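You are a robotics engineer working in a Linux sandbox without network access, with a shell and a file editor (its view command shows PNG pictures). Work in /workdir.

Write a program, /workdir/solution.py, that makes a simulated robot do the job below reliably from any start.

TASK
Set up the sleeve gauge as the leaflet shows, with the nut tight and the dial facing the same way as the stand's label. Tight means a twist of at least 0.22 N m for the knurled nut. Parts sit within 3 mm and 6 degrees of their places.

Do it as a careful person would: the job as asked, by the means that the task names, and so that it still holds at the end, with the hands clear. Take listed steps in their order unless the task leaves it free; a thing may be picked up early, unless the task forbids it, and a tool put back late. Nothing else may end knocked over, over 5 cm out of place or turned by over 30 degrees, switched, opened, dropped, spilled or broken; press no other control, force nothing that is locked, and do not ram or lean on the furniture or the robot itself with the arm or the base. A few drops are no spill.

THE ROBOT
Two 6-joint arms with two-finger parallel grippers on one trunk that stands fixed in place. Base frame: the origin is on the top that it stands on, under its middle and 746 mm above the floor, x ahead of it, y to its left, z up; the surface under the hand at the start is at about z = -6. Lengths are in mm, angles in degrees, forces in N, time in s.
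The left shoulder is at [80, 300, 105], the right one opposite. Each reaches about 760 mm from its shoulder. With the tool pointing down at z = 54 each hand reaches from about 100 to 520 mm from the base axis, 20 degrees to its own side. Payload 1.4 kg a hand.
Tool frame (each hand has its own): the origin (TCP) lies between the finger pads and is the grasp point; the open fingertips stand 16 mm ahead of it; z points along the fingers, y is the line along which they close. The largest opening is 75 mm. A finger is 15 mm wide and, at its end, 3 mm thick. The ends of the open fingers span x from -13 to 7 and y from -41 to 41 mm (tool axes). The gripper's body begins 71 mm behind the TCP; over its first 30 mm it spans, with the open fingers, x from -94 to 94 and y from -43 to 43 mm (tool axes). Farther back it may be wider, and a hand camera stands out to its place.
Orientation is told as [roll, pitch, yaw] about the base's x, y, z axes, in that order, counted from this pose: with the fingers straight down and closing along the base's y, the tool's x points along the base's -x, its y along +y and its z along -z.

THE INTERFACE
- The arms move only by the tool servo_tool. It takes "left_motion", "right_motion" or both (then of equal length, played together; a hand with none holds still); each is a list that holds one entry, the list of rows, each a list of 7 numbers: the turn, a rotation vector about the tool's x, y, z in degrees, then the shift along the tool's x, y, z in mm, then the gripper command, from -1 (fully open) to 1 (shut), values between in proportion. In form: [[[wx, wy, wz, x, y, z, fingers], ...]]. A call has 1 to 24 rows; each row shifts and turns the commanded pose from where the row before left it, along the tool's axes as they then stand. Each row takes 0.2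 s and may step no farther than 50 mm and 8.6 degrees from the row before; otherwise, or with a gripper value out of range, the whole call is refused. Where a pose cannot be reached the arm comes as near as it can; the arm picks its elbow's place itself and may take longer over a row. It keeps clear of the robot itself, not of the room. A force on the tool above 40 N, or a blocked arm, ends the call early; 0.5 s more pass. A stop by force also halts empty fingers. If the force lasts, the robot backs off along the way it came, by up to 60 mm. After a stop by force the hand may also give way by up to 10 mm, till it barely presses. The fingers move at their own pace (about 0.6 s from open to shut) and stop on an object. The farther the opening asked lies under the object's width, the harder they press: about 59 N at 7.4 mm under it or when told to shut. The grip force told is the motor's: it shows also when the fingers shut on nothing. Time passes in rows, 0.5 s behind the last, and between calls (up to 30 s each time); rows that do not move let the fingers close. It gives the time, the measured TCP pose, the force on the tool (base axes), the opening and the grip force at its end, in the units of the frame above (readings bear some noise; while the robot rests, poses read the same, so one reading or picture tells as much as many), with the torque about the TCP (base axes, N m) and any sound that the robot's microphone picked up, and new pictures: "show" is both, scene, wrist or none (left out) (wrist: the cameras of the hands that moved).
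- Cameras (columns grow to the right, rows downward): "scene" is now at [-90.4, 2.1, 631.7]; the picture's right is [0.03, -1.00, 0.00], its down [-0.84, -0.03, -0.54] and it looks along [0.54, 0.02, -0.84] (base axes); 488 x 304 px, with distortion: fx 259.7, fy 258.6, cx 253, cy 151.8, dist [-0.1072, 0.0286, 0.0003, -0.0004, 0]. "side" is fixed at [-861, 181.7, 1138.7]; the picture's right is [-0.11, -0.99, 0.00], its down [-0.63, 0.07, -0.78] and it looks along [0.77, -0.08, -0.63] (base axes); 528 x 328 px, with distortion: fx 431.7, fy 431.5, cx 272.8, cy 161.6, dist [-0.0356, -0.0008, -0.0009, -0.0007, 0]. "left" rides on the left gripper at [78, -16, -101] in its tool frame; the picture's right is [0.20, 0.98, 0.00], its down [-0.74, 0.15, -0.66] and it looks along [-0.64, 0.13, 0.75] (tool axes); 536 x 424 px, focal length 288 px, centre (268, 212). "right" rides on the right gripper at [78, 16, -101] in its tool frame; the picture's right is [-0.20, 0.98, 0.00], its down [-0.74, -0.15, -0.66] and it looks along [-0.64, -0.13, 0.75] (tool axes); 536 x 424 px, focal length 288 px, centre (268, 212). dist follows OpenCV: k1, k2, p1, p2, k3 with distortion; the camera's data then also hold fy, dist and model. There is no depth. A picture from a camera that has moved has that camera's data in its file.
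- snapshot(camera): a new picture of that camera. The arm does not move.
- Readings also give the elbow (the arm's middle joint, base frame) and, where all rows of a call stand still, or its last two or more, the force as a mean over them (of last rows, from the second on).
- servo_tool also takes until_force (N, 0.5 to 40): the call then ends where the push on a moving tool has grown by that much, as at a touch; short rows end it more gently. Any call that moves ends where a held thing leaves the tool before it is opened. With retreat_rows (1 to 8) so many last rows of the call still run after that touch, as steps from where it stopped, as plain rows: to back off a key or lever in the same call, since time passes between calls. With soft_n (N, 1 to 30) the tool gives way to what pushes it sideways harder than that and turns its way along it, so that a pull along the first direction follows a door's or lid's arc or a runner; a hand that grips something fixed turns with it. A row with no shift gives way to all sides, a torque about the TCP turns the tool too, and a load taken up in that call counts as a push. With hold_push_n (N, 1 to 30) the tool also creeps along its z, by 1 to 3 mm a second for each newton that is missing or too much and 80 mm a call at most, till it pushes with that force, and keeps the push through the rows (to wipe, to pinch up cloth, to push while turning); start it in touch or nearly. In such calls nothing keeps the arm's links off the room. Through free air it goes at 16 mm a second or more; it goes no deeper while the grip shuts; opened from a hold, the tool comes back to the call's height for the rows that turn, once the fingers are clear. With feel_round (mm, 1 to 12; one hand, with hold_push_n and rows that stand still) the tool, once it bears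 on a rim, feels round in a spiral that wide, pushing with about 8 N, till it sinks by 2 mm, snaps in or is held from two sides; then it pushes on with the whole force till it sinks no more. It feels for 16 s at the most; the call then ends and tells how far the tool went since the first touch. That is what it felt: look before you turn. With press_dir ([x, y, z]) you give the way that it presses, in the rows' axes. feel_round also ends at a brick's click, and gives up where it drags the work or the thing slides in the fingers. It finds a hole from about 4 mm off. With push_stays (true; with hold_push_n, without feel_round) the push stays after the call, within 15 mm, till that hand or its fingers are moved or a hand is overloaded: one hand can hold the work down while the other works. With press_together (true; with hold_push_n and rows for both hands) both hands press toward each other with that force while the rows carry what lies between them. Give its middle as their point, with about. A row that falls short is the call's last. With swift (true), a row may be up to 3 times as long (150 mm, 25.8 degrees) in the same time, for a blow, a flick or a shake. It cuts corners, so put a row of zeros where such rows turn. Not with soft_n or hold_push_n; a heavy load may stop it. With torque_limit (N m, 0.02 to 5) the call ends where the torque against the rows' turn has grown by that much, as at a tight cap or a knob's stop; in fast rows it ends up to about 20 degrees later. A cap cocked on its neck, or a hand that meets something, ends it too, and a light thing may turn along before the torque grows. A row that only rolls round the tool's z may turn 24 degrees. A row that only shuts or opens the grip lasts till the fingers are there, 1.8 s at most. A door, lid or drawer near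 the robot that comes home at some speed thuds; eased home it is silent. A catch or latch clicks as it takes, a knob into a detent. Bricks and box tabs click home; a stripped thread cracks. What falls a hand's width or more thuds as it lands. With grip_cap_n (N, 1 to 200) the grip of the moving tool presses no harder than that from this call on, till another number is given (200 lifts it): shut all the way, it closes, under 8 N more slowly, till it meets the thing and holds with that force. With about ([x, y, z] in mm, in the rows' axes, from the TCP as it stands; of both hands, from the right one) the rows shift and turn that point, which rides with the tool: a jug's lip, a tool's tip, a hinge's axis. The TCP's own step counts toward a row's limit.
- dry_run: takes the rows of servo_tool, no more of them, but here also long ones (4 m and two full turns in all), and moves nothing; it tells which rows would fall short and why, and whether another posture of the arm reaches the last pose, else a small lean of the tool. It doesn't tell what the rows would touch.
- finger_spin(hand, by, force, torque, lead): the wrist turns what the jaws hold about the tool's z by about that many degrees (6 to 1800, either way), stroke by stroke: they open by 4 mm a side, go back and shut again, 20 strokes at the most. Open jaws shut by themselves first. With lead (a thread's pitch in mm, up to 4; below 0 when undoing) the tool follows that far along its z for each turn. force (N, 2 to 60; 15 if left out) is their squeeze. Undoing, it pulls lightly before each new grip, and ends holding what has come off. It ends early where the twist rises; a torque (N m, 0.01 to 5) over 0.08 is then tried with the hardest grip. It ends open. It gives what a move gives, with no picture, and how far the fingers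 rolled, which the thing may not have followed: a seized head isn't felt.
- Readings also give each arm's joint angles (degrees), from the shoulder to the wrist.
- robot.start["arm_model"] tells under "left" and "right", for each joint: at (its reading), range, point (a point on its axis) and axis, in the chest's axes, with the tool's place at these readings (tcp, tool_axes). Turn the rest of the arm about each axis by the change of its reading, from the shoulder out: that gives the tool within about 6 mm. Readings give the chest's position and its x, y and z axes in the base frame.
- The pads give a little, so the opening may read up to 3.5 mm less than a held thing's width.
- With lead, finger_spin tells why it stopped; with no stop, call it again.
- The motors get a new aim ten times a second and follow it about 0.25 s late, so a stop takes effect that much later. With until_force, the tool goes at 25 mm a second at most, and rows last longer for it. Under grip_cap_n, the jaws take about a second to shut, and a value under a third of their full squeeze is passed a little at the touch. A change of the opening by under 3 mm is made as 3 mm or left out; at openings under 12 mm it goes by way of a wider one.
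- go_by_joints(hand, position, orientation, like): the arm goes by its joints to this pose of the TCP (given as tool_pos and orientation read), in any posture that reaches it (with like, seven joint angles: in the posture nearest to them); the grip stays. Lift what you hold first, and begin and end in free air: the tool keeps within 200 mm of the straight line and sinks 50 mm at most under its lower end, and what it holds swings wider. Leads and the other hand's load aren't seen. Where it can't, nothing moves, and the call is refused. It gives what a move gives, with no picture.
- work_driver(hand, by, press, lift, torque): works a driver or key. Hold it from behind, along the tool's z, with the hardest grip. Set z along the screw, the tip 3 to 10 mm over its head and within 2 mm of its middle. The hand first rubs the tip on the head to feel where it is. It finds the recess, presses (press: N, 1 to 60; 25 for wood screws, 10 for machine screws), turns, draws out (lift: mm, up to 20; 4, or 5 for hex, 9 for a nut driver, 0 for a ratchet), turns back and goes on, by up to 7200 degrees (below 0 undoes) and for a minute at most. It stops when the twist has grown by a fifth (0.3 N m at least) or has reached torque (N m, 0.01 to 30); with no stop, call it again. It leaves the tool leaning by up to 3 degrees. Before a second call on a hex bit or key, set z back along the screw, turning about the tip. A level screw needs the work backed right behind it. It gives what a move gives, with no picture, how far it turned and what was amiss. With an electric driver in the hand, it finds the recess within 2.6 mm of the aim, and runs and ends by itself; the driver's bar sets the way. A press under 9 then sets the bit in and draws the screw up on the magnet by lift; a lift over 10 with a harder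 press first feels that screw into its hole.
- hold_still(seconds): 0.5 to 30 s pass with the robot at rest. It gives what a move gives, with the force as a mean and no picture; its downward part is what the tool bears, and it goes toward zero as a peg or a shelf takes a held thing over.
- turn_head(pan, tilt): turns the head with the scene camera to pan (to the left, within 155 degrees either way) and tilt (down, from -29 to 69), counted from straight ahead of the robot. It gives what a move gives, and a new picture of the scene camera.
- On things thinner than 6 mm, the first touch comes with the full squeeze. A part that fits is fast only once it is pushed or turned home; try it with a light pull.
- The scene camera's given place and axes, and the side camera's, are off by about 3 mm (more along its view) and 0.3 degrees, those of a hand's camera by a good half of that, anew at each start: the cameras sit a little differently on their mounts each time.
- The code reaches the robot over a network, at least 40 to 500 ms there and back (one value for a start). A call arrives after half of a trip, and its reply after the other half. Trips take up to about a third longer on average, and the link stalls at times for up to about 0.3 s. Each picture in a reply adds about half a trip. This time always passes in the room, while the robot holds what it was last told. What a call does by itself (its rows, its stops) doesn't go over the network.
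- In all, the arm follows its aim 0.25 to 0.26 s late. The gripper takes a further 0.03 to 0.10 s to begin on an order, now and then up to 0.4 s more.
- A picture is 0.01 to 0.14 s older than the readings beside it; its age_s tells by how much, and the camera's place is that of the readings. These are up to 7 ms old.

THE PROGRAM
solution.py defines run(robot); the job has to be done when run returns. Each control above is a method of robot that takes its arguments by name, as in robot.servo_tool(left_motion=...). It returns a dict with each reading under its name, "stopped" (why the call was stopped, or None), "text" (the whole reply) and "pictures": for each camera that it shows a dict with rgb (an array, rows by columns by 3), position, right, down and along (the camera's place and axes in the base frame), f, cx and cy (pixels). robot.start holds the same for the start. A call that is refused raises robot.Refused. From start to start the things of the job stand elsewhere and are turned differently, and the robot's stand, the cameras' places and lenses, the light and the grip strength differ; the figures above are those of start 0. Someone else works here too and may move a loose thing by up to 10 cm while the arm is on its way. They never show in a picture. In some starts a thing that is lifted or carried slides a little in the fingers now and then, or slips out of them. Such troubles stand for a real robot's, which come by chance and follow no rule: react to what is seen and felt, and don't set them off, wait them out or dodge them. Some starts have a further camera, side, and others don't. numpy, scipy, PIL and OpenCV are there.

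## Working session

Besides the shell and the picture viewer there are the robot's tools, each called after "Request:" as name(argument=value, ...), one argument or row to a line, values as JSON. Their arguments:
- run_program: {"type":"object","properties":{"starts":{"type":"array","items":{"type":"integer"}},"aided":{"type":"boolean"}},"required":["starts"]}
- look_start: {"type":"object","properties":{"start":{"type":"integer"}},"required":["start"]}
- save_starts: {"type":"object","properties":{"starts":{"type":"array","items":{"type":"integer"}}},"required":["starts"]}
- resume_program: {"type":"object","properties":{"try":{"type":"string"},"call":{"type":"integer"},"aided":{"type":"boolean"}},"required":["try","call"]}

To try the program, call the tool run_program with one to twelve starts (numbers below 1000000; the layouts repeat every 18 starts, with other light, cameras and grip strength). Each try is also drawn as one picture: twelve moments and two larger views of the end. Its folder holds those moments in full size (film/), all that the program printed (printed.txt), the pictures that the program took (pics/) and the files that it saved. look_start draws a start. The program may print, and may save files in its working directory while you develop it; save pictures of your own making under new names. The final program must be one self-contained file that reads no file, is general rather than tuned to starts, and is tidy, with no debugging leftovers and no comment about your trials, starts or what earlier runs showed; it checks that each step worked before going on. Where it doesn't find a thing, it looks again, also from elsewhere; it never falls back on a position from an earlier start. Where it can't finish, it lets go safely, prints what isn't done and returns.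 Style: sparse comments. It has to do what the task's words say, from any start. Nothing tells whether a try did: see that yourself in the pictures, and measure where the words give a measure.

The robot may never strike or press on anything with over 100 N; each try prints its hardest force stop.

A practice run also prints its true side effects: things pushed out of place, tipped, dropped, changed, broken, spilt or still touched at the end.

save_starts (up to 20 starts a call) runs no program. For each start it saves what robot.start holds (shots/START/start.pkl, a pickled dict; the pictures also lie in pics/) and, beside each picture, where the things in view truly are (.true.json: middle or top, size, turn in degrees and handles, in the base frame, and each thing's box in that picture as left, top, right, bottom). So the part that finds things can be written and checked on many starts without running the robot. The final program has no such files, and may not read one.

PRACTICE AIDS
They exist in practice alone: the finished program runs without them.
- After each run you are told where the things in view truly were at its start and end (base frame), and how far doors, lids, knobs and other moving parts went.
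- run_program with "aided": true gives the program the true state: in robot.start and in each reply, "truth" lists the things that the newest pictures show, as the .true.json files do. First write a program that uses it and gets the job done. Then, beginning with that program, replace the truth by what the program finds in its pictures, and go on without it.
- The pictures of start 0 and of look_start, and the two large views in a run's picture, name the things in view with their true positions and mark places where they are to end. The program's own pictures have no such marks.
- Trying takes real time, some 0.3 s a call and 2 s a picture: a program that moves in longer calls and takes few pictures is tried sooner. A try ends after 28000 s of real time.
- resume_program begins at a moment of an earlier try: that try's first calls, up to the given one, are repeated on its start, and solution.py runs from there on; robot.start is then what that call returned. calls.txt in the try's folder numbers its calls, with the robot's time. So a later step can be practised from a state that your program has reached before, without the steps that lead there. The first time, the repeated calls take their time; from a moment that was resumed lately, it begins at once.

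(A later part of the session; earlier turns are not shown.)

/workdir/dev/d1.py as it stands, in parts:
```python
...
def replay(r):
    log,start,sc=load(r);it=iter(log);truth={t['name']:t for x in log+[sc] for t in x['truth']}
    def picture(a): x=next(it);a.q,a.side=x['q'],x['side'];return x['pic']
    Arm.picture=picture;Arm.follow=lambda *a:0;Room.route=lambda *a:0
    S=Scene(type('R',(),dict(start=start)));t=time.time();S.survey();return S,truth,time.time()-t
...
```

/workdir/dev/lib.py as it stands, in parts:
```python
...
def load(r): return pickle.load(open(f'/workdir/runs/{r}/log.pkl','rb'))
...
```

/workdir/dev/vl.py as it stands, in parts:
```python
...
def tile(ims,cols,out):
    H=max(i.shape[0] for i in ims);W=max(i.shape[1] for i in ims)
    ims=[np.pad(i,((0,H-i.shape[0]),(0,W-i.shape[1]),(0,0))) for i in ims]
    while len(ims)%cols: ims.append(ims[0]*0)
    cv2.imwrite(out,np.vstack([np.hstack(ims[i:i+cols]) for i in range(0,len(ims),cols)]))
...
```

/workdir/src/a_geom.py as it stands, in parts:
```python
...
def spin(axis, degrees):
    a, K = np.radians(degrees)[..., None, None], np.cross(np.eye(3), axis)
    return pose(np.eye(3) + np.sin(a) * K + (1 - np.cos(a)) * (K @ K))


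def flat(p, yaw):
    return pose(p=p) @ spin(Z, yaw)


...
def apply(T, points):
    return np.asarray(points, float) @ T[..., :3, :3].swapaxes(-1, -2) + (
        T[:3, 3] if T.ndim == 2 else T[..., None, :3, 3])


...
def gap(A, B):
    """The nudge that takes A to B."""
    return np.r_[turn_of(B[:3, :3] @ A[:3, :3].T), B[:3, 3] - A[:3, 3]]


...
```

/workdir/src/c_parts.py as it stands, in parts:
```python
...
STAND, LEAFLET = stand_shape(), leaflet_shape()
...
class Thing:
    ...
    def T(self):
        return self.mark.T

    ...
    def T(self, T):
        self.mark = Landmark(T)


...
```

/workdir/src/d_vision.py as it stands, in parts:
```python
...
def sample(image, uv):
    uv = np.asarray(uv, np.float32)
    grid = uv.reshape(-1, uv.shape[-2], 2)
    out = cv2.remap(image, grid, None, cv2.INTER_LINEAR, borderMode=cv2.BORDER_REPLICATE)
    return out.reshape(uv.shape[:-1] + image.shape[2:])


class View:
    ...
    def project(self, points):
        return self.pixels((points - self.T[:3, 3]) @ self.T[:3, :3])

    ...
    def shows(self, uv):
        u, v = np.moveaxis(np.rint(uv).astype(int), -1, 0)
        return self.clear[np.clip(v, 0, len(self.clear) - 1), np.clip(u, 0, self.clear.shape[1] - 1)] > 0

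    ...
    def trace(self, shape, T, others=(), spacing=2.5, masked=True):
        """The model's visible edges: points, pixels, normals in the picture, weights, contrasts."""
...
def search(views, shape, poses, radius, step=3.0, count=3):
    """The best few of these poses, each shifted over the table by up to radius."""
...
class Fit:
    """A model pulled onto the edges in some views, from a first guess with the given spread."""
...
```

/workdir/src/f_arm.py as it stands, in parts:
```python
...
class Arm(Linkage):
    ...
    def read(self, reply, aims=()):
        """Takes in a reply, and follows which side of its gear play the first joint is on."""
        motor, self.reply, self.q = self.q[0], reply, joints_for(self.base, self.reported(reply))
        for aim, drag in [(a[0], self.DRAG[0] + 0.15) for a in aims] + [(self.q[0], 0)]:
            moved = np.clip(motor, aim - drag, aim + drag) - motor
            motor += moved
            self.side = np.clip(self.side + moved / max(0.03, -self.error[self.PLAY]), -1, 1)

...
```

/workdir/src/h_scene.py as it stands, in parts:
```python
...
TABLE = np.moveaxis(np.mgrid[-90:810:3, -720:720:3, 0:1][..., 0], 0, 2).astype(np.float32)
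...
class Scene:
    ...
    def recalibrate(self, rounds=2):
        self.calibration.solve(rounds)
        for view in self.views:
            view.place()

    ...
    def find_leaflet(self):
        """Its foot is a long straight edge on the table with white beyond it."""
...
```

```bash
cd /workdir && cat src/e_rig.py src/f_arm.py src/g_room.py
```

```text
# ------------------------------------------------------------- calibration

class Linkage:
    """One arm's kinematics with the errors that its readings do not show."""

    OFFSET, SAG, PLAY, LEAN, HEIGHT, MOUNT = slice(0, 6), slice(6, 12), 12, slice(13, 15), 15, slice(16, 22)
    SPREAD = np.r_[1.5, 1, 1.5, 2, 2, 2, 0.01, 0.05, 0.1, 0.3, 0.3, 0.1, 0.1, 0.3, 0.3, 7, 0.25, 0.25, 0.25, 2, 2, 2]

    def __init__(self, hand, start):
        model = start['arm_model'][hand]
        self.hand, self.out = hand, 1 if hand == 'left' else -1
        self.base = pose(p=np.r_[model['point'][0][:2], 0] + start['chest position'])
        self.sign = np.array([-self.out, 1, 1, 1, self.out, self.out])
        self.limits = np.sort((np.array(model['range'])[REAL_JOINTS].T - ZERO) * self.sign, 0)
        self.mount = inv(self.reported(start)) @ camera_pose(start['pictures'][hand])
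        self.expected, self.spread = np.zeros(len(self.SPREAD)), self.SPREAD.copy()
        self.expected[[self.PLAY, self.HEIGHT]] = -0.1, 4
        self.error = self.expected.copy()

    def reported(self, reply):
        roll, pitch, yaw = reply[f'{self.hand}_orientation']
        return pose(turn(Z * yaw) @ turn(Y * pitch) @ turn(X * roll) @ DOWN, reply[f'{self.hand}_tool_pos'])

    @property
    def footing(self):
        return nudge(self.base, np.r_[self.error[self.LEAN], 0, 0, 0, self.error[self.HEIGHT]])

    @property
    def camera(self):
        return nudge(self.mount, self.error[self.MOUNT])

    def check_mount(self, picture):
        """Finds how the camera sits from the outline of the open fingers."""
        view = View(picture)
        view.T = self.mount
        fit = Fit([view], FINGERS, np.eye(4), [0.1, 0.1, 0.1, 2, 2, 2], reach=14)
        if fit.score > 0.5:
            self.error[self.MOUNT] = self.expected[self.MOUNT] = gap(self.mount, inv(fit.T) @ self.mount)
            self.spread[self.MOUNT] = 0.15, 0.15, 0.15, 0.4, 0.3, 0.5

    def levers(self, q):
        """The hand's lever about each joint, in decimetres."""
        *joints, tool = chain(self.base, q)
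        hand = (tool @ [-44, 0, -90, 1])[..., :3]
        return np.stack([np.cross(hand - F[..., :3, 3], F[..., :3, :3] @ axis)[..., 2]
                         for F, axis in zip(joints, AXES)], -1) / 100

    def slack(self, q, side):
        return self.error[self.OFFSET] + self.error[self.SAG] * self.levers(q) + np.eye(6)[0] * side * self.error[self.PLAY]

    def frames(self, q, side=0):
        return chain(self.footing, q + self.slack(q, side))

    def joints(self, tool, side=0):
        q = joints_for(self.footing, tool)
        return q - self.slack(q - self.error[self.OFFSET], side)

    def room(self, q):
        """Degrees left to the nearest joint limit."""
        return np.nan_to_num(np.minimum(q - self.limits[0], self.limits[1] - q).min(-1), nan=-99)

    def influence(self, frames, levers, side, point):
        """How each error nudges a pose at this point that rides with the camera."""
        def about(axes, origins):
            return np.c_[axes, np.radians(np.cross(axes, point - origins))].T
        tool = frames[-1]
        joints = about([F[:3, :3] @ axis for F, axis in zip(frames, AXES)], np.array(frames)[:6, :3, 3])
        return np.c_[joints, joints * levers, joints[:, 0] * side, about([X, Y], self.base[:3, 3]), np.eye(6)[5],
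                     about(tool[:3, :3].T, (tool @ self.mount)[:3, 3]), np.r_[np.zeros((3, 3)), tool[:3, :3]]]


class Landmark:
    """Something that rests at a known height and tilt; its place and heading are estimated."""

    def __init__(self, T):
        self.T = T


class Calibration:
    """Estimates the arms' errors and the landmarks' places from all sightings so far."""

    FREE = np.eye(6)[:, 2:5]
    NOISE = np.diag([0.2, 0.2, 0.12, 0.35, 0.35, 0.35]) ** 2

    def __init__(self, arms):
        self.arms, self.sightings = arms, []

    def add(self, view, landmark, fit):
        ray = fit.T[:3, 3] - view.T[:3, 3]
        information = fit.information + np.eye(6) * 1e-4
        spread = 2 * inv(information) + self.NOISE + np.outer(*[np.r_[0, 0, 0, ray * 0.004]] * 2)
        self.sightings.append((view.arm, view.q, view.side, view.arm.levers(view.q), landmark,
                               inv(view.T) @ fit.T, inv(spread)))

    def solve(self, rounds=2):
        marks = list(dict.fromkeys(s[4] for s in self.sightings))
        n = len(Linkage.SPREAD)
        slots = {arm: n * i + np.arange(n) for i, arm in enumerate(self.arms)}
        slots.update({mark: 2 * n + 3 * i + np.arange(3) for i, mark in enumerate(marks)})
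        for _ in range(rounds):
            H = np.diag(np.concatenate([arm.spread ** -2.0 for arm in self.arms] + [[0.01, 1e-4, 1e-4]] * len(marks)))
            pull = np.zeros(len(H))
            pull[:2 * n] = np.concatenate([(arm.expected - arm.error) / arm.spread ** 2 for arm in self.arms])
            heights = [Linkage.HEIGHT, n + Linkage.HEIGHT]
            H[np.ix_(heights, heights)] += [[1e4, -1e4], [-1e4, 1e4]]
            for arm, q, side, levers, mark, local, weight in self.sightings:
                frames = arm.frames(q, side)
                seen = frames[-1] @ arm.camera @ local
                miss = gap(seen, mark.T)
                J = np.c_[arm.influence(frames, levers, side, seen[:3, 3]), -self.FREE]
                JW = J.T @ weight / np.sqrt(1 + miss @ weight @ miss / 12)
                slot = np.r_[slots[arm], slots[mark]]
                H[np.ix_(slot, slot)] += JW @ J
                pull[slot] += JW @ miss
            step = np.linalg.solve(H, pull)
            for arm in self.arms:
                arm.error += step[slots[arm]]
            for mark in marks:
                mark.T = nudge(mark.T, self.FREE @ step[slots[mark]])


# ------------------------------------------------------------------ motion

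class Arm(Linkage):
    """Drives one arm; `aim` is the commanded posture, `q` the one that is read."""

    DRAG = np.array([0.3, 0.8, 0.5, 0.55, 0.48, 0.38])

    def __init__(self, robot, hand):
        super().__init__(hand, robot.start)
        self.robot, self.reply = robot, robot.start
        self.q = self.aim = joints_for(self.base, self.reported(robot.start))
        self.side, self.opening, self.adrift = 0.0, 75.0, False
        self.load, self.hold = None, None

    @property
    def tool(self):
        return self.frames(self.q, self.side)[-1]

    @property
    def width(self):
        return self.reply[f'{self.hand}_gripper_width']

    def balls(self, q, opening, links=(2, 3)):
        frames = self.frames(q)
        groups = [(frames[-1], hand_balls(opening, self.out))] + [(frames[k], np.array(LINK_BALLS[k])) for k in links]
        return np.concatenate([apply(F, b[:, :3]) for F, b in groups], -2), np.concatenate([b[:, 3] for _, b in groups])

    def read(self, reply, aims=()):
        """Takes in a reply, and follows which side of its gear play the first joint is on."""
        motor, self.reply, self.q = self.q[0], reply, joints_for(self.base, self.reported(reply))
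        for aim, drag in [(a[0], self.DRAG[0] + 0.15) for a in aims] + [(self.q[0], 0)]:
            moved = np.clip(motor, aim - drag, aim + drag) - motor
            motor += moved
            self.side = np.clip(self.side + moved / max(0.03, -self.error[self.PLAY]), -1, 1)

    def send(self, aims, **options):
        poses = chain(self.base, np.vstack([self.aim, *aims]))[-1]
        rows = [[*map(float, turn_of(D)), *map(float, D[:3, 3]), float(1 - self.opening / 37.5)]
                for D in inv(poses[:-1]) @ poses[1:]]
        self.read(self.robot.servo_tool(**{f'{self.hand}_motion': [rows]}, **options), aims)
        self.aim = np.array(aims[-1])
        if self.reply['stopped']:
            self.aim, self.adrift = self.q, True
            raise Setback(f"the {self.hand} arm stopped: {self.reply['stopped']}")

    def follow(self, postures, pace=1.0):
        """Runs through the postures, easing in and out."""
        corners = np.vstack([self.aim, *postures])
        path = np.vstack([np.linspace(a, b, int(abs(a - b).max()) + 2) for a, b in zip(corners, corners[1:])])
        poses = chain(self.base, path)[-1]
        steps = np.diff(poses, axis=0)
        turns = np.degrees(norm(steps[:, :3, :3], axis=(1, 2))) / np.sqrt(2)
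        rows = np.r_[0, np.cumsum(np.max([norm(steps[:, :3, 3], axis=1) / 30, turns / 5.4,
                                          abs(np.diff(path, axis=0)).max(1) / 6], 0))] / pace
        calls = int(rows[-1] / 23) + 1
        t = np.linspace(0, 1, int(rows[-1] / calls) + 2)[1:]
        for call in range(calls):
            at = (call + t * t * (3 - 2 * t)) * rows[-1] / calls
            self.send(np.array([np.interp(at, rows, joint) for joint in path.T]).T)

    def posture(self, tool):
        q = self.joints(tool, self.side)
        if self.room(q).min() < 0:
            raise Setback(f'the {self.hand} arm cannot reach there')
        return q

    def glide(self, tool, pace=0.4):
        """A straight move, with the aim leading each joint by its friction."""
        start = self.tool
        way = gap(start, tool)
        self.trail([nudge(start, way * t) for t in np.linspace(0, 1, int(norm(way) / 4) + 2)[1:]], pace)

    def trail(self, tools, pace):
        path = self.posture(np.array(tools))
        lead, aims = np.clip(self.aim - self.q, -self.DRAG, self.DRAG), []
        for before, q in zip([self.q, *path], path):
            lead = np.clip(lead + 5 * (q - before), -self.DRAG, self.DRAG)
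            aims.append(np.clip(q + lead, *self.limits))
        self.follow(aims, pace)

    def correct(self, tool, point=PAD, firmness=0.7):
        """One step toward a pose. It moves as few joints as will do, since each one stops a little off."""
        frames = self.frames(self.q, self.side)
        at = apply(frames[-1], point)
        weight = np.array([0.8, 0.8, 0.8, 1, 1, 0.6])
        J = self.influence(frames, 0, 0, at)[:, :6] * weight[:, None]
        miss = np.r_[gap(frames[-1], tool)[:3], apply(tool, point) - at] * weight
        used = np.array(list(itertools.product((0, 1), repeat=6)))[1:]
        steps = np.linalg.pinv(J * used[:, None]) @ miss * used
        scatter = (norm(J, axis=0) * [0.09, 0.1, 0.14, 0.1, 0.08, 0.08]) ** 2
        step = steps[np.argmin(((steps @ J.T - miss) ** 2).sum(1) + used @ scatter + 0.02 * (steps ** 2).sum(1))]
        way = np.sign(step)
        step[0] -= self.error[self.PLAY] * (way[0] - self.side) * abs(way[0])
        lead = self.aim - self.q
        lead = np.where(way, way * np.clip(way * lead, 0.9 * self.DRAG, self.DRAG + firmness),
                        np.clip(lead, -0.8 * self.DRAG, 0.8 * self.DRAG))
        self.follow([np.clip(self.q + step + lead, *self.limits)], 0.15)

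    def settle(self, tool, point=PAD, tolerance=1.0, tries=6):
        for _ in range(tries):
            miss = (apply(tool, point) - apply(self.tool, point)) * [1, 1, 0.7]
            if norm(miss) < tolerance and norm(gap(self.tool, tool)[:3]) < 1.2 * tolerance:
                return True
            self.correct(tool, point)
        return False

    def grip(self, opening):
        self.opening = min(opening, 75.0)
        self.send([self.aim] * 3)

    def regain(self):
        """After a stop, sets the robot's own aim to a known pose again."""
        if self.adrift:
            position, orientation, like = (list(map(float, self.reply[f'{self.hand}_{key}']))
                                           for key in ('tool_pos', 'orientation', 'joint angles'))
            try:
                reply = self.robot.go_by_joints(hand=self.hand, position=position, orientation=orientation, like=like)
            except self.robot.Refused:
                return
            self.aim, self.adrift = self.q, False
            self.read(reply)

    def picture(self):
        self.send([self.aim], show='wrist')
        return self.reply['pictures'][self.hand]


# ---------------------------------------------------------------- planning

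PARK = np.array([0, -30, 12, -6, 0, 0.0])


class Room:
    """Distance to the nearest obstacle; solids count from their top down to the table."""

    CORNER, CELL, FAR = np.array([-330, -780, 0]), 3, 78

    def __init__(self, solids, balls=(), within=None):
        self.field = np.full((420, 520, 190), self.FAR, np.uint8) if within is None else within.field.copy()
        for solid in solids:
            low, block = self.window(solid.min(0) * [1, 1, 0], solid.max(0))
            free = np.ones(block.shape[:2], np.uint8)
            if block.size:
                cells = np.rint((solid - self.CORNER) / self.CELL - low).astype(np.int32)
                cv2.fillConvexPoly(free, cv2.convexHull(cells[:, [1, 0]].copy()), 0)
                aside = cv2.distanceTransform(free, cv2.DIST_L2, 5).clip(0, 99) * self.CELL
                above = (np.arange(block.shape[2], dtype=np.float32) * self.CELL - float(solid[:, 2].max())).clip(0)
                np.minimum(block, np.sqrt(aside[..., None] ** 2 + above ** 2) + 0.5, out=block, casting='unsafe')
        for centre, radius in zip(*balls):
            low, block = self.window(centre - radius, centre + radius)
            cells = np.ogrid[tuple(map(slice, block.shape))]
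            square = sum((i * self.CELL + d).astype(np.float32) ** 2 for i, d in zip(cells, self.CORNER + low * self.CELL - centre))
            np.minimum(block, (np.sqrt(square) - float(radius)).clip(0), out=block, casting='unsafe')

    def window(self, low, high):
        low, high = (((p - self.CORNER) / self.CELL).astype(int).clip(0) for p in (low - self.FAR, high + self.FAR))
        return low, self.field[tuple(map(slice, low, high))]

    def distance(self, points):
        cells = np.rint((points - self.CORNER) / self.CELL).astype(int)
        return self.field.ravel()[np.ravel_multi_index(np.moveaxis(cells, -1, 0), self.field.shape, 'clip')]

    def clearances(self, arm, q, opening):
        """Free space round each of the arm's balls in these postures."""
        centres, radii = arm.balls(q, opening)
        free = np.minimum(self.distance(centres), centres[..., 2]) - radii
        hand = slice(30, len(hand_balls(0, 0)))
        local = apply(inv(chain(arm.footing, q)[1]), centres[:, hand])
        local[..., 2] -= local[..., 2].clip(0, LINKS[2, 2])
        free[:, hand] = np.minimum(free[:, hand], norm(local, axis=-1) - radii[hand] - 48)
        return free

    def clearance(self, arm, q):
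        free = self.clearances(arm, q, arm.width).min(1)
        if arm.load:
            points = apply(arm.frames(q)[-1] @ arm.hold, arm.load.shape.edges[::len(arm.load.shape.edges) // 90, :3])
            free = np.minimum(free, np.minimum(self.distance(points), points[..., 2]).min(1))
        return free

    def route(self, arm, goal):
        """The shortest of some ways to a posture that stays clear of everything."""
        start, rise = arm.q, -np.eye(6)[1]
        ends = [(start + rise * a, goal + rise * b) for a, b in itertools.product((0, 5, 12, 22, 35), repeat=2)]
        tucked = [np.r_[q[0], PARK[1:4], 0, q[5]] for q in (start, (start + goal) / 2, goal)]
        rng = np.random.default_rng(0)
        detours = [[], tucked[1:2], tucked[::2]] + [[q] for q in tucked[1] + rng.normal(size=(12, 6)) * 22]
        routes = [np.array([start, a, *detour, b, goal]) for a, b in ends for detour in detours]
        routes.sort(key=lambda r: norm(np.diff(r, axis=0), axis=1).sum())
        margins, best = self.clearance(arm, np.array([start, goal])), (-4, None)
        for route in routes:
            if arm.room(route[1:]).min() < min(0, arm.room(start)):
                continue
            path = np.vstack([np.linspace(a, b, int(abs(a - b).max() / 1.5) + 2) for a, b in zip(route, route[1:])])
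            needed = np.minimum(margins - 3 + norm(path[:, None] - [start, goal], axis=2), 22).min(1)
            spare = (self.clearance(arm, path) - needed).min()
            if spare >= 0:
                return route[1:]
            best = max(best, (spare, route[1:]), key=lambda b: b[0])
        if best[1] is None:
            raise Setback(f'there is no clear way for the {arm.hand} arm')
        return best[1]

    def vantage(self, arm, point, distance, earlier=()):
        """The cost and posture of a good look at a point, unlike the earlier camera poses."""
        azimuth, tilt, roll, stretch = np.random.default_rng(0).uniform((0, 0, 0, 0.9), (360, 60, 360, 1.4), (5000, 4)).T
        tools = spin(Z, azimuth) @ spin(Y, tilt) @ spin(Z, roll) @ pose(DOWN)
        sight = apply(tools, [unit([-0.45, 0.1 * arm.out, 0.9])])[:, 0]
        eyes = point - sight * distance * stretch[:, None]
        tools[:, :3, 3] = eyes - (tools @ arm.camera)[:, :3, 3]
        q = arm.joints(tools)
        cost = norm((q - arm.q) * [1, 1, 1, 1, 1, 0.5], axis=1) / 90 + (angle(sight, -Z) / 35) ** 4 + 2 * stretch
        for T in earlier:
            cost += 2 * np.exp(-(angle(sight, point - T[:3, 3]) / 30) ** 2) + 0.4 * (tools @ arm.camera)[:, :3, 0] @ T[:3, 0]
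        rays = point - sight[:, None] * np.linspace(70, distance * 0.9, 10)[:, None]
        cost += 0.2 * (25.0 - self.distance(rays).min(1)).clip(0)
        good = np.flatnonzero(arm.room(q) > 4)
        good = good[self.clearance(arm, q[good]) > 25] if len(good) else good
        if not len(good):
            return np.inf, None
        best = good[cost[good].argmin()]
        return cost[best], q[best]

    def stations(self, arm, poses, grasps, widths, lift, margin=3.0):
        """Cost (poses by grasps) of holding a part there, with room to come straight down by lift."""
        tools = poses[:, None] @ grasps
        cost = np.full(tools.shape[:2], np.inf)
        for width in np.unique(widths):
            where = np.nonzero((tools[..., 2, 2] < -0.25) & (abs(tools[..., 2, 1]) < 0.6) & (widths == width))
            q = joints_for(arm.footing, up(np.array([0, 0.5, 1]) * lift)[:, None] @ tools[where]) - arm.error[arm.OFFSET]
            room = arm.room(q).min(0)
            where, room = tuple(w[room > margin] for w in where), room[room > margin]
            if not len(room):
                continue
            T = tools[where]
            q = np.nan_to_num(arm.joints(T))
            free = self.clearances(arm, q, min(width + 12, 75))
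            tips, rest = free[:, :6].min(1), free[:, 6:].min(1)
            floor = apply(T, FINGERTIP)[..., 2].min(1) - abs(T[:, 2, 1]) * (width / 2 + 6)
            value = ((angle(T[:, :3, 2], -Z) / 30) ** 2 + (T[:, 2, 1] / 0.2) ** 2 + 1.5 * np.exp((margin - room) / 4)
                     + 4 * np.exp(-rest / 5) + np.exp(-tips / 3) + (q[:, 4] / 65) ** 6 + (q[:, 2].clip(None, 0) / 55) ** 6)
            cost[where] = np.where((floor > margin / 2 - 1) & (tips > margin / 2 - 2.6) & (rest > margin - 3), value, np.inf)
        return cost
```

```bash
cd /workdir && cat src/h_scene.py dev/d1.py dev/x_survey.py dev/lib.py dev/vl.py
```

```text
# --------------------------------------------------------------- the scene

SURVEY = np.array([[10, -20, 10, -11, -20, 55], [-45, -5, -10, -6, -5, 70], [-63, -20, 15, -11, -10, 70],
                   [-63, -20, 20, -11, 45, -105], [-35, -5, 5, -11, 30, -105], [-10, 0, 0, -6, 30, -110],
                   [-5, -10, 25, -26, 35, -105]], float)
TABLE = np.moveaxis(np.mgrid[-90:810:3, -720:720:3, 0:1][..., 0], 0, 2).astype(np.float32)


def ramp(value, low, high):
    return np.clip((value - low) / (high - low), 0, 1)


def likeness(colour, hues):
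    """How much brightness, redness and yellowness (logarithms, against the table) look like a material."""
    bright, red, yellow = np.moveaxis(hues, -1, 0)
    warm = red + yellow
    black = ramp(bright, -0.4, -0.9) * ramp(warm, 0.25, 0.05)
    return {'blue': lambda: ramp(warm, -0.3, -0.5) * ramp(yellow, -0.05, -0.2),
            'red': lambda: ramp(red, 0.4, 0.7),
            'wood': lambda: ramp(warm, 0.15, 0.35) * ramp(red, 0.6, 0.4),
            'brass': lambda: ramp(yellow, 0.2, 0.6) * ramp(red, 0.6, 0.4),
            'black': lambda: np.maximum(black, 0.5 * ramp(warm, -0.1, -0.25)),
            'dial': lambda: np.maximum(black, ramp(warm, -0.03, -0.12) * ramp(bright, -0.3, 0.1)),
            'steel': lambda: ramp(warm, -0.04, -0.18),
            'table': lambda: ramp(np.hypot(red, yellow), 0.14, 0.07)}[colour]()


class HandView(View):
    def __init__(self, arm):
        super().__init__(arm.picture())
        self.arm, self.q, self.side = arm, arm.q, arm.side
        self.cover([apply(inv(arm.camera), solid) for solid in hand_solids(arm.width)], 3)
        self.place()

    def place(self):
        self.T = self.arm.frames(self.q, self.side)[-1] @ self.arm.camera

    def hues(self):
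        r, g, b = np.moveaxis(np.log(cv2.GaussianBlur(self.rgb, (0, 0), 1) + 10), 2, 0)
        return np.dstack([g - float(np.percentile(g[self.clear > 0], 70)), r - g, g - b])

    def looks_like(self, colour, points):
        uv = self.project(points)
        return likeness(colour, sample(self.hues, uv) - self.arm.table_hue), self.shows(uv)

    def worth(self, points, others=()):
        """How well the view shows these points."""
        seen = self.shows(self.project(points))
        for shape, T in others:
            seen[seen] = ~shape.hides(apply(inv(T), points[seen]), apply(inv(T), self.T[:3, 3]))
        return seen.mean() ** 2 * 300 / norm(points.mean(0) - self.T[:3, 3])


class Scene:
    """What is known of the table, and the looking that keeps it up to date."""

    def __init__(self, robot):
        self.robot = robot
        self.arms = [Arm(robot, hand) for hand in ('left', 'right')]
        self.calibration = Calibration(self.arms)
        self.parts = catalogue()
        self.vee, self.sleeve, self.spacer, self.beam, self.washer, self.nut, self.dial = self.parts
        self.stand, self.leaflet = Thing('stand', STAND, 'blue'), Thing('leaflet', LEAFLET, None)
        self.holder, self.rest = Thing('dial holder', HOLDER, 'wood'), Thing('sleeve rest', REST, 'wood')
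        self.stand.rests = [up(PLATE)]
        self.things = [self.stand, self.leaflet, self.holder, self.rest, *self.parts]
        self.views = []
        self.feet = Shape([], MAST + [apply(arm.base @ up(-100), solid) for arm in self.arms
                                      for solid in (tube(0, 52, 0, 145) + box(0, 0, 84, 204, 0, 8)).solids])
        unknown = box(350, 0, 700, 1400, 0, 100) + box(750, 0, 560, 1400, 0, 268) + box(750, 0, 660, 1400, 0, 170)
        self.fixed = Room(self.feet.solids + unknown.solids)

    def other(self, arm):
        return self.arms[arm is self.arms[0]]

    def others(self, *but):
        return [(t.shape, t.T) for t in self.things if t.T is not None and t not in but]

    def look(self, arm):
        self.views = self.views[-24:] + [HandView(arm)]
        return self.views[-1]

    def recalibrate(self, rounds=2):
        self.calibration.solve(rounds)
        for view in self.views:
            view.place()

    def best_views(self, views, thing, centre, count):
        points = np.vstack([circle(r * thing.radius, 8) for r in (0.4, 0.9)]) + centre
        blocks = [(self.feet, np.eye(4))] + [(LEAFLET, self.leaflet.T)] * (self.leaflet.T is not None)
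        worth = np.array([view.worth(points, blocks) for view in views])
        return [views[i] for i in np.argsort(-worth)[:count] if worth[i] > max(0.08, 0.3 * worth.max())]

    def chart(self, views, colour, height):
        """A map of the table that tells where the views show this material."""
        found, shown = 0, 0.3
        for view in views:
            like, seen = view.looks_like(colour, TABLE + Z * height)
            weight = seen * (400 / norm(TABLE - view.T[:3, 3], axis=2)) ** 2
            found, shown = found + like * weight, shown + weight
        return (found / shown).astype(np.float32)

    def taken(self, *but):
        """A map of the table that tells where known things stand."""
        mask = np.zeros(TABLE.shape[:2], np.uint8)
        for shape, T in self.others(*but) + [(self.feet, np.eye(4))]:
            for solid in shape.solids:
                cells = np.rint((apply(T, solid) - TABLE[0, 0]) / 3).astype(np.int32)
                cv2.fillConvexPoly(mask, cv2.convexHull(cells[:, [1, 0]].copy()), 1)
        return cv2.dilate(mask, np.ones((5, 5))) > 0

    def blobs(self, views, thing, count):
        """Likely places for a thing, by its colour."""
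        size = np.ptp(apply(thing.rests[0], thing.shape.corners), axis=0)
        chart = self.chart(views, thing.colour, min(0.7 * size[2], 25))
        taken, blur = self.taken(thing, self.rest), np.sqrt(size[0] * size[1]) / 10
        chart[taken] = 0
        chart = (cv2.GaussianBlur(chart, (0, 0), blur) - cv2.GaussianBlur(chart, (0, 0), 2.5 * blur)) * ~taken
        peaks = (chart == ndimage.maximum_filter(chart, 15)) & (chart > 0.04)
        return TABLE[peaks][np.argsort(-chart[peaks])[:count]].astype(float)

    def judge(self, views, thing, T, spread):
        """Fits a thing in each view by itself; gives a score for edges and colour, and the fits."""
        others = [(shape, at) for shape, at in self.others(thing) if norm((at - T)[:3, 3]) < 220]
        fits = [Fit([view], thing.shape, T, spread, others) for view in views]
        counts = np.array([fit.count for fit in fits]) + 1e-6
        likes = [view.looks_like(thing.colour, apply(fit.T, thing.inside)) for view, fit in zip(views, fits)]
        colour = sum(like @ seen for like, seen in likes) / (sum(seen.sum() for _, seen in likes) + 1)
        edges = counts @ [fit.score for fit in fits] / max(counts.sum(), 40)
        return edges * min(1, 0.3 + 1.5 * colour), list(zip(views, fits)), edges, colour

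    def locate(self, views, thing, places, rests, radius=18, spread=(1, 1, 4, 4, 4, 3)):
        """The best score, pose and fits for a thing lying in one of these ways near one of these places."""
        guesses = []
        for place in places:
            near = self.best_views(views, thing, place + Z * 15, 4)
            poses = [flat(place, yaw) @ rest for rest in rests for yaw in thing.headings(rest)]
            guesses += [(*guess, near) for guess in search(near[:3], thing.shape, poses, radius)] if near else []
        best = (0, None, [])
        for match, T, near in sorted(guesses, key=lambda g: -g[0])[:5]:
            T = Fit(near, thing.shape, T, [0.01, 0.01, 5, 5, 5, 0.01]).T
            score, fits, edges, colour = self.judge(near, thing, T, spread)
            note('   ', thing.name, T[:3, 3].round(), f'{heading(T[:3, 0]):.0f} match {match:.2f} edges {edges:.2f} colour {colour:.2f} n {len(near)}')
            best = max(best, (score, T, fits), key=lambda b: b[0])
        return best

    def adopt(self, thing, T, fits):
        thing.T = T
        for view, fit in fits:
            if fit.score > 0.33 and fit.count > 30:
                self.calibration.add(view, thing.mark, fit)
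        self.recalibrate(3)

    def find_stand(self, arm):
        """The arm is not calibrated yet, so each view is searched by itself."""
        stand, spread = self.stand, [3, 3, 4, 12, 12, 12]
        views = [view for view in self.views if view.arm is arm]
        places = self.blobs(self.views, stand, 3) if stand.T is None else [stand.T[:3, 3] * [1, 1, 0]]
        for place in places:
            found = 0
            for view in self.best_views(views, stand, place, 5):
                yaws = every(5) if stand.T is None else heading(stand.T[:3, 0]) + np.arange(-8, 9, 4)
                guesses = search([view], STAND, flat(place + Z * PLATE, yaws), 56, 4)
                fit = max((Fit([view], STAND, T, spread, reach=12) for _, T in guesses), key=lambda f: f.score)
                note('    stand', arm.hand, fit.T[:3, 3].round(), f'{heading(fit.T[:3, 0]):.0f} match {guesses[0][0]:.2f} {fit.score:.2f}', fit.count)
                if fit.score > 0.36 and fit.count > 120:
                    if stand.T is None:
                        stand.T = flat(np.r_[fit.T[:2, 3], PLATE], heading(fit.T[:3, 0]))
                    self.calibration.add(view, stand.mark, fit)
                    self.recalibrate(6)
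                    found, place = found + 1, stand.T[:3, 3] * [1, 1, 0]
            if found:
                return True
        return False

    def find_leaflet(self):
        """Its foot is a long straight edge on the table with white beyond it."""
        found, shown = 0, 0.5
        for view in self.views:
            uv = view.project(TABLE + Z * 2)
            seen = cv2.erode(view.shows(uv).astype(np.uint8), np.ones((3, 3)))[..., None]
            found, shown = found + np.dstack(np.gradient(sample(view.hues, uv)[..., 0])) * seen, shown + seen
        slopes, lines = (found / shown).astype(np.float32), []
        grid = np.moveaxis(np.mgrid[-600:600:6, 330:800:3, 0:1][..., 0], 0, 2)
        for yaw in np.arange(-170, -9, 1.0):
            points = apply(spin(Z, yaw), grid)
            rise = sample(slopes, (points - TABLE[0, 0])[..., [1, 0]] / 3) @ spin(Z, yaw)[:2, 1]
            score = ndimage.uniform_filter1d(np.tanh(rise / 0.04), 70, axis=0, mode='constant')
            lines.append((score.max(), flat(points.reshape(-1, 3)[score.argmax()], yaw)))
        strength, T = max(lines, key=lambda line: line[0])
        poses = [T @ shift(x, 96, 0) for x in range(-100, 101, 20)]
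        views = [view for view in self.views if len(view.trace(LEAFLET, poses[5])[0]) > 30]
        if strength > 0.3 and views:
            guess = search(views, LEAFLET, poses, 12)[0][1]
            fit = Fit(views, LEAFLET, guess, [0.01, 0.01, 2, 8, 8, 0.01])
            self.leaflet.T = fit.T
            note('    leaflet', strength, fit.score)

    def survey(self):
        for arm in self.arms:
            arm.check_mount(self.robot.start['pictures'][arm.hand])
            arm.follow([np.r_[arm.q[0], PARK[1:]], PARK])
        for arm in self.arms:
            hues = []
            for q in SURVEY * [arm.out, 1, 1, 1, arm.out, arm.out]:
                arm.follow(self.fixed.route(arm, q))
                view = self.look(arm)
                uv = view.project(TABLE[70:200:3, 110:370:3])
                hues.append(sample(view.hues, uv)[view.shows(uv)])
            arm.table_hue = np.median(np.vstack(hues), 0) * [0, 1, 1]
            arm.follow([PARK])
        for arm in self.arms:
            self.find_stand(arm)
        self.find_leaflet()
        for thing in (self.beam, self.holder, self.spacer, self.sleeve, self.dial, self.vee, self.nut):
            rests = [up(29) @ spin(X, 90)] if thing is self.sleeve else thing.rests[:1 + (thing is self.dial)]
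            score, T, fits = self.locate(self.views, thing, self.blobs(self.views, thing, 4), rests)
            if score > 0.3:
                self.adopt(thing, T, fits)
import lib
from lib import *
lib.note=print if '-v' in sys.argv else lambda *a:0
NAMES={'vee block':'vee block','sleeve':'test sleeve','spacer':'brass spacer','gauge arm':'gauge arm','washer':'thick washer','nut':'knurled nut','dial':'dial gauge','dial holder':'dial holder','leaflet':'leaflet','sleeve rest':'sleeve rest'}
def replay(r):
    log,start,sc=load(r);it=iter(log);truth={t['name']:t for x in log+[sc] for t in x['truth']}
    def picture(a): x=next(it);a.q,a.side=x['q'],x['side'];return x['pic']
    Arm.picture=picture;Arm.follow=lambda *a:0;Room.route=lambda *a:0
    S=Scene(type('R',(),dict(start=start)));t=time.time();S.survey();return S,truth,time.time()-t
if __name__=='__main__':
  for n in sys.argv[1:]:
    if n=='-v': continue
    r=os.path.basename(glob.glob(f'runs/01[01]_start{n}')[0]);S,truth,t=replay(r);o=[]
    for th in S.things:
        if th.name in NAMES and th.name not in('washer','sleeve rest'):
            c={'gauge arm':(-12.5,0,0),'dial':(0,-10,0)}.get(th.name,(0,0,0))
            o.append(th.name[:6]+(' NONE' if th.T is None else ' %d,%d'%tuple(np.rint((apply(th.T,c)-truth[NAMES[th.name]]['centre'])[:2]))))
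    print(n,f'{t:.0f}s stand',S.stand.T[:2,3].round(),heading(S.stand.T[:3,0]).round(),'dz %.1f'%(S.arms[0].error[15]+truth['dial holder']['foot_top_z'][0]),' | '.join(o))
import pickle
def run(robot):
    log=[];pic=Arm.picture
    def picture(a):
        p=pic(a);log.append(dict(h=a.hand,q=a.q,side=a.side,pic=p,w=a.width,truth=a.reply.get('truth')));return p
    Arm.picture=picture
    s=Scene(robot);s.survey();r=robot.snapshot(camera='scene')
    pickle.dump((log,robot.start,r),open('log.pkl','wb'))
import sys,pickle,glob,time,os
sys.path[:0]=['/workdir/dev']
for _f in sorted(glob.glob('/workdir/src/*.py')): exec(compile(open(_f).read(),_f,'exec'))
from vl import tile,lab
np.set_printoptions(precision=2,suppress=True,linewidth=170)
def campose(p): return pose(np.array([p['right'],p['down'],p['along']]).T,p['position'])
def load(r): return pickle.load(open(f'/workdir/runs/{r}/log.pkl','rb'))
def gn(res,p,n=6,c=3):
    p=np.array(p,float)
    for it in range(n):
        r=res(p)
        if it<3: J=np.array([(res(p+1e-3*e)-r)*1e3 for e in np.eye(len(p))]).T
        w=1/np.sqrt(1+(r/c)**2) if it>1 else np.ones(len(r))
        p=p-np.linalg.solve(J.T@(J*w[:,None]),J.T@(w*r))
    r=res(p);return p,(c*c*(np.sqrt(1+(r/c)**2)-1)).sum()
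import sys,cv2,numpy as np,pickle
def tile(ims,cols,out):
    H=max(i.shape[0] for i in ims);W=max(i.shape[1] for i in ims)
    ims=[np.pad(i,((0,H-i.shape[0]),(0,W-i.shape[1]),(0,0))) for i in ims]
    while len(ims)%cols: ims.append(ims[0]*0)
    cv2.imwrite(out,np.vstack([np.hstack(ims[i:i+cols]) for i in range(0,len(ims),cols)]))
def lab(im,t):
    im=np.ascontiguousarray(im);cv2.putText(im,str(t),(3,14),0,.5,(0,255,255),1);return im
if __name__=='__main__':
    l,t=pickle.load(open(sys.argv[1],'rb'));sc=float(sys.argv[3])
    tile([lab(cv2.resize(l[int(i)]['pic']['rgb'][:,:,::-1],None,fx=sc,fy=sc,interpolation=cv2.INTER_CUBIC),i) for i in sys.argv[4:]],int(sys.argv[2]),'v/a.png')
```

```bash
cd /workdir && export OMP_NUM_THREADS=1 && (python dev/d1.py 0 1 2 3 4 > /tmp/a.txt 2>&1 & python dev/d1.py 5 6 7 8 11 > /tmp/b.txt 2>&1; wait; cat /tmp/a.txt /tmp/b.txt)
```

```text
0 9s stand [313.  66.] -79.0 dz 2.8 leafle 15,11 | dial h 16,5 | vee bl 10,7 | sleeve 4,8 | spacer 5,6 | gauge  13,0 | nut 9,2 | dial 16,8
1 10s stand [259.  63.] -81.0 dz -1.1 leafle 1,-2 | dial h 2,-3 | vee bl 2,-3 | sleeve 2,-3 | spacer 2,-3 | gauge  2,-3 | nut 2,-2 | dial 3,-3
2 10s stand [285.  33.] -76.0 dz -1.3 leafle 5,6 | dial h 3,4 | vee bl -2,2 | sleeve -5,3 | spacer -1,0 | gauge  6,2 | nut -1,4 | dial 0,-1
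3 9s stand [286. -11.] -103.0 dz 2.2 leafle -3,-7 | dial h -10,-4 | vee bl -3,-6 | sleeve -4,-3 | spacer -7,-5 | gauge  -13,-2 | nut -6,-1 | dial -5,-4
4 9s stand [239. -25.] -78.0 dz 0.3 leafle 6,-5 | dial h -6,-2 | vee bl -2,1 | sleeve -3,2 | spacer -4,-1 | gauge  -6,0 | nut -5,-2 | dial -6,-1
5 10s stand [319.  57.] -85.0 dz -0.3 leafle 5,17 | dial h 4,15 | vee bl -5,15 | sleeve -16,7 | spacer -2,13 | gauge  3,8 | nut 1,11 | dial -9,12
6 8s stand [285.  16.] -78.0 dz -0.8 leafle -178,-67 | dial h 0,2 | vee bl -6,3 | sleeve -8,7 | spacer -6,6 | gauge  NONE | nut -5,1 | dial -6,1
7 10s stand [323. -55.] -61.0 dz -2.9 leafle 20,-13 | dial h 10,-8 | vee bl 18,-6 | sleeve 21,-1 | spacer 16,-10 | gauge  9,-6 | nut 13,-9 | dial 8,-4
8 10s stand [312.  55.] -76.0 dz -1.4 leafle 14,7 | dial h 15,5 | vee bl 11,-1 | sleeve 8,0 | spacer 10,1 | gauge  15,1 | nut 13,0 | dial 16,2
11 9s stand [446. 193.] -146.0 dz -0.4 leafle -158,-401 | dial h -12,9 | vee bl -35,18 | sleeve -32,23 | spacer -24,25 | gauge  -21,7 | nut -14,19 | dial -18,23
```

View /workdir/start0/pics/000_scene.png

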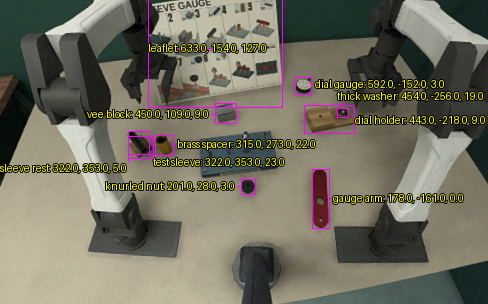

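```bash
cd /workdir && ls v runs shots shots/0 shots/0/pics; cat shots/0/pics/000_side.true.json 2>/dev/null | head -c 3000
```

```text
runs:
002_start0
003_start0
004_start0
004_start10
005_start17
005_start8
006_start1
007_start1
007_start2
007_start5
008_start1
008_start2
009_start1
009_start2
010_start11
010_start4
011_start0
011_start1
011_start2
011_start3
011_start5
011_start6
011_start7
011_start8

shots:
0
1
10
11
12
13
14
15
16
17
2
3
4
5
6
7
8
9

shots/0:
pics
start.pkl

shots/0/pics:
000_left.json
000_left.png
000_left.true.json
000_right.json
000_right.png
000_right.true.json
000_scene.json
000_scene.png
000_scene.true.json
000_side.json
000_side.png
000_side.true.json

v:
a.png
b.png
c.png
m0.png
m1.png
{"time_s": 0.0, "things": [{"name": "vee block", "centre": [450.0, 109.0, 9.0], "size": [44.0, 56.0, 30.0], "yaw": 19.0, "tilt": 0, "foot_top_z": [-6.0, 24.0], "box": [247, 166, 264, 182]}, {"name": "test sleeve", "centre": [322.0, 353.0, 23.0], "size": [24.0, 24.0, 80.0], "yaw": -45.0, "tilt": 90, "foot_top_z": [10.0, 36.0], "box": [183, 190, 193, 201]}, {"name": "brass spacer", "centre": [315.0, 273.0, 22.0], "size": [34.0, 34.0, 55.0], "yaw": -175.0, "tilt": 0, "foot_top_z": [-6.0, 49.0], "box": [209, 190, 219, 206]}, {"name": "gauge arm", "centre": [178.0, -161.0, 0.0], "size": [161.0, 36.0, 12.0], "yaw": 176.0, "tilt": 0, "foot_top_z": [-6.0, 6.0], "box": [329, 202, 345, 238]}, {"name": "thick washer", "centre": [454.0, -256.0, 19.0], "size": [32.0, 32.0, 6.0], "yaw": -74.0, "tilt": 0, "foot_top_z": [16.0, 22.0], "box": [341, 162, 349, 168]}, {"name": "dial gauge", "centre": [592.0, -152.0, 3.0], "size": [54.0, 18.0, 90.0], "yaw": 57.0, "tilt": 90, "foot_top_z": [-6.0, 12.0], "box": [307, 145, 315, 156]}, {"name": "knurled nut", "centre": [201.0, 28.0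, 3.0], "size": [36.0, 36.0, 18.0], "yaw": -16.0, "tilt": 0, "foot_top_z": [-6.0, 12.0], "box": [279, 213, 289, 223]}, {"name": "sleeve rest", "centre": [322.0, 353.0, 5.0], "size": [50.0, 60.0, 22.0], "yaw": -45.0, "tilt": 0, "foot_top_z": [-6.0, 16.0], "box": [183, 197, 193, 210]}, {"name": "dial holder", "centre": [443.0, -218.0, 9.0], "size": [140.0, 70.0, 30.0], "yaw": -74.0, "tilt": 0, "foot_top_z": [-6.0, 24.0], "box": [324, 161, 356, 182]}, {"name": "leaflet", "centre": [633.0, 154.0, 127.0], "size": [420.0, 193.0, 265.0], "yaw": -75.0, "tilt": 0, "foot_top_z": [-6.0, 260.0], "box": [184, 81, 296, 172]}]}
```

```bash
cd /workdir && export OMP_NUM_THREADS=1 && cat > dev/d2.py <<'E'
from d1 import *
ims=[]
for n in sys.argv[1:]:
    r=os.path.basename(glob.glob(f'runs/01[01]_start{n}')[0]);S,truth,t=replay(r)
    f=0;w=0.01
    for v in S.views:
        uv=v.project(TABLE);s=v.shows(uv)[...,None];f=f+sample(v.rgb,uv)*s;w=w+s
    im=(f/w).astype(np.uint8)[:,:,::-1].copy()
    L=truth['leaflet']
    for T,c in((S.leaflet.T,(0,0,255)),(flat(L['centre'],L['yaw']),(0,255,0))):
        P=(apply(T,[[-210,-96,0],[210,-96,0],[210,96,0],[-210,96,0]])-TABLE[0,0])[:,[1,0]]/3
        cv2.polylines(im,[P.astype(np.int32)],True,c,1)
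    ims.append(im[::-1,::-1]);ims.append(S.robot.start['pictures']['scene']['rgb'][:,:,::-1])
    for k in range(3):
        print(n,[a.error[:6] for a in S.arms],(S.nut.T[:3,3]-truth['knurled nut']['centre'])[:2]);S.recalibrate(15)
tile(ims,2,'v/a.png')
E
python dev/d2.py 6 11; python - <<'E'
import json
for s in range(18):
    import glob
    for f in glob.glob(f'/workdir/shots/{s}/pics/*.true.json'):
        t=[t for t in json.load(open(f))['things'] if t['name']=='leaflet']
        if t: print(s,t[0]['centre'][:2],t[0]['yaw'],end='; ');break
E
```

```text
6 [array([ 0.68, -0.15,  0.33,  2.02, -0.35, -2.15]), array([ 1.59,  0.22, -0.25,  0.28, -1.5 ,  0.9 ])] [-5.   1.1]
6 [array([ 0.68, -0.15,  0.33,  2.02, -0.35, -2.15]), array([ 1.6 ,  0.22, -0.25,  0.28, -1.5 ,  0.9 ])] [-5.01  1.09]
6 [array([ 0.68, -0.15,  0.33,  2.02, -0.35, -2.15]), array([ 1.6 ,  0.22, -0.25,  0.28, -1.5 ,  0.9 ])] [-5.01  1.09]
11 [array([ 4.3 , -0.35,  1.79,  6.26, -1.93,  0.16]), array([ 2.82, -0.61,  0.51, -0.03,  0.4 , -2.59])] [-13.86  18.82]
11 [array([ 4.27, -0.32,  1.79,  6.25, -1.93,  0.17]), array([ 2.8 , -0.62,  0.53, -0.04,  0.39, -2.58])] [-13.7   18.65]
11 [array([ 4.27, -0.32,  1.79,  6.25, -1.93,  0.17]), array([ 2.8 , -0.62,  0.53, -0.04,  0.39, -2.58])] [-13.7   18.65]
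0 [633.0, 154.0] -75.0; 1 [622.0, 92.0] -89.0; 2 [642.0, 121.0] -73.0; 3 [619.0, -142.0] -109.0; 4 [543.0, 157.0] -61.0; 5 [671.0, -18.0] -85.0; 6 [646.0, -9.0] -69.0; 7 [644.0, 97.0] -63.0; 8 [600.0, 135.0] -68.0; 9 [704.0, 26.0] -76.0; 10 [668.0, 18.0] -80.0; 11 [669.0, -91.0] -149.0; 12 [702.0, 53.0] -85.0; 13 [610.0, 7.0] -97.0; 15 [725.0, 145.0] -96.0; 16 [647.0, -156.0] -106.0; 17 [669.0, 126.0] -73.0; 
```

View /workdir/v/a.png

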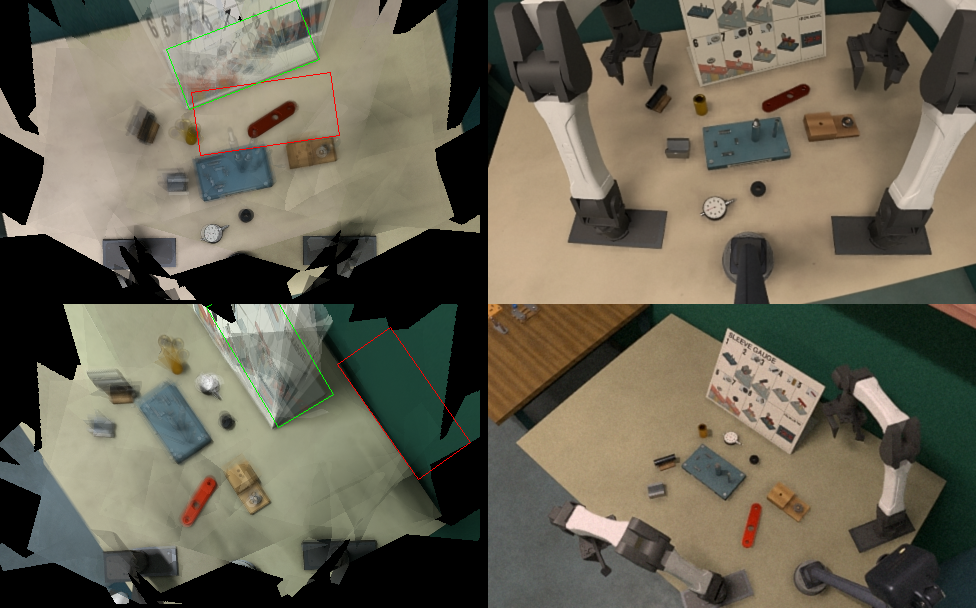

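```bash
cd /workdir && export OMP_NUM_THREADS=1 && python - <<'E'
import re
s=open('src/h_scene.py').read()
a=s.index('    def find_leaflet');b=s.index('    def survey')
s=s[:a]+'''    def find_leaflet(self):
        """Its printed face is the one large patch that is full of edges."""
        across, along = np.mgrid[-1.2:1.3:0.3, -0.12:1.13:0.248].reshape(2, -1)
        points = np.outer(across, X * 210) + np.outer(along, [0, 162, 262]) - Y * 96
        sign = np.where((abs(across) < 1) & (abs(along - 0.5) < 0.5), 1, -0.7)
        places = np.mgrid[420:860:20, -460:470:24, 0:1].reshape(3, -1).T
        poses = flat(places[:, None], np.arange(-170, -9, 8)).reshape(-1, 4, 4)
        points, score = apply(poses, points), 0
        for view in self.views:
            busy = cv2.blur((np.hypot(view.du, view.dv)[..., 0] > 4 + view.grain) * view.clear * np.float32(1), (21, 21))
            uv = view.project(points)
            score = score + ((np.minimum(sample(busy, uv), 0.3) - 0.15) * view.shows(uv)) @ sign
        T = poses[score.argmax()]
        views = [view for view in self.views if len(view.trace(LEAFLET, T)[0]) > 30]
        if views:
            T = search(views, LEAFLET, T @ spin(Z, np.arange(-12, 13, 2)), 48, 4)[0][1]
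            fit = Fit(views, LEAFLET, T, [0.01, 0.01, 2, 8, 8, 0.01])
            note('    leaflet', score.max(), fit.score, gap(poses[score.argmax()], fit.T))
            self.leaflet.T = fit.T

'''+s[b:]
open('src/h_scene.py','w').write(s)
E
(python dev/d1.py -v 0 1 2 3 4 > /tmp/a.txt 2>&1 & python dev/d1.py -v 5 6 7 8 11 > /tmp/b.txt 2>&1; wait; grep -h -E "leafle|Error" /tmp/a.txt /tmp/b.txt|cut -c1-90)
```

```text
    leaflet 17.344710183143615 0.4474309908272362 [  0.     0.    -0.1  -11.82 -22.89  -0.
0 11s stand [313.  66.] -79.0 dz 2.8 leafle 15,11 | dial h 16,5 | vee bl 10,7 | sleeve 4,8
    leaflet 18.32314027845859 0.5080971284775647 [ -0.     0.     1.3  -16.96  -2.13   0. 
1 11s stand [259.  63.] -81.0 dz -1.1 leafle 1,-2 | dial h 2,-3 | vee bl 2,-3 | sleeve 2,-
    leaflet 17.462739916145804 0.4070180364631426 [  0.01  -0.01   2.36 -13.46  11.2   -0.
2 11s stand [285.  33.] -76.0 dz -1.3 leafle 5,6 | dial h 3,4 | vee bl -2,2 | sleeve -5,3 
    leaflet 14.235271777212619 0.3404046576169498 [  0.    -0.    -5.11 -25.7  -28.66  -0.
3 11s stand [286. -11.] -103.0 dz 2.2 leafle -5,-11 | dial h -10,-4 | vee bl -3,-6 | sleev
    leaflet 16.166610912978648 0.3935389894287998 [ -0.    -0.    -3.56   9.23 -11.94  -0.
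4 11s stand [239. -25.] -78.0 dz 0.3 leafle 6,-5 | dial h -6,-2 | vee bl -2,1 | sleeve -3,
    leaflet 14.326864290982485 0.4504830206211113 [  0.     0.    -1.18  -3.94 -21.04   0.
5 12s stand [319.  57.] -85.0 dz -0.3 leafle 5,17 | dial h 4,15 | vee bl -5,15 | sleeve -1
    leaflet 15.768896367400886 0.36425125854684476 [-0.   -0.   -3.69 -5.25 -7.25 -0.  ]
6 11s stand [285.  17.] -78.0 dz -0.8 leafle 9,-2 | dial h 0,3 | vee bl -6,3 | sleeve -8,7
    leaflet 16.797815528512 0.44053642218705613 [ -0.01  -0.     1.95 -15.63  -7.69  -0.  
7 11s stand [323. -55.] -61.0 dz -2.9 leafle 20,-13 | dial h 10,-8 | vee bl 18,-6 | sleeve
    leaflet 19.209226232767104 0.4317702983039439 [  0.    -0.    -1.61  -3.66 -26.43  -0.
8 11s stand [312.  55.] -76.0 dz -1.4 leafle 16,3 | dial h 15,5 | vee bl 11,-1 | sleeve 8,
    leaflet 10.120123325288295 0.4248748181405748 [ 0.    0.01  0.03 50.93 45.8   0.  ]
11 11s stand [446. 193.] -146.0 dz -0.4 leafle 2,37 | dial h -12,9 | vee bl -35,18 | sleev
```

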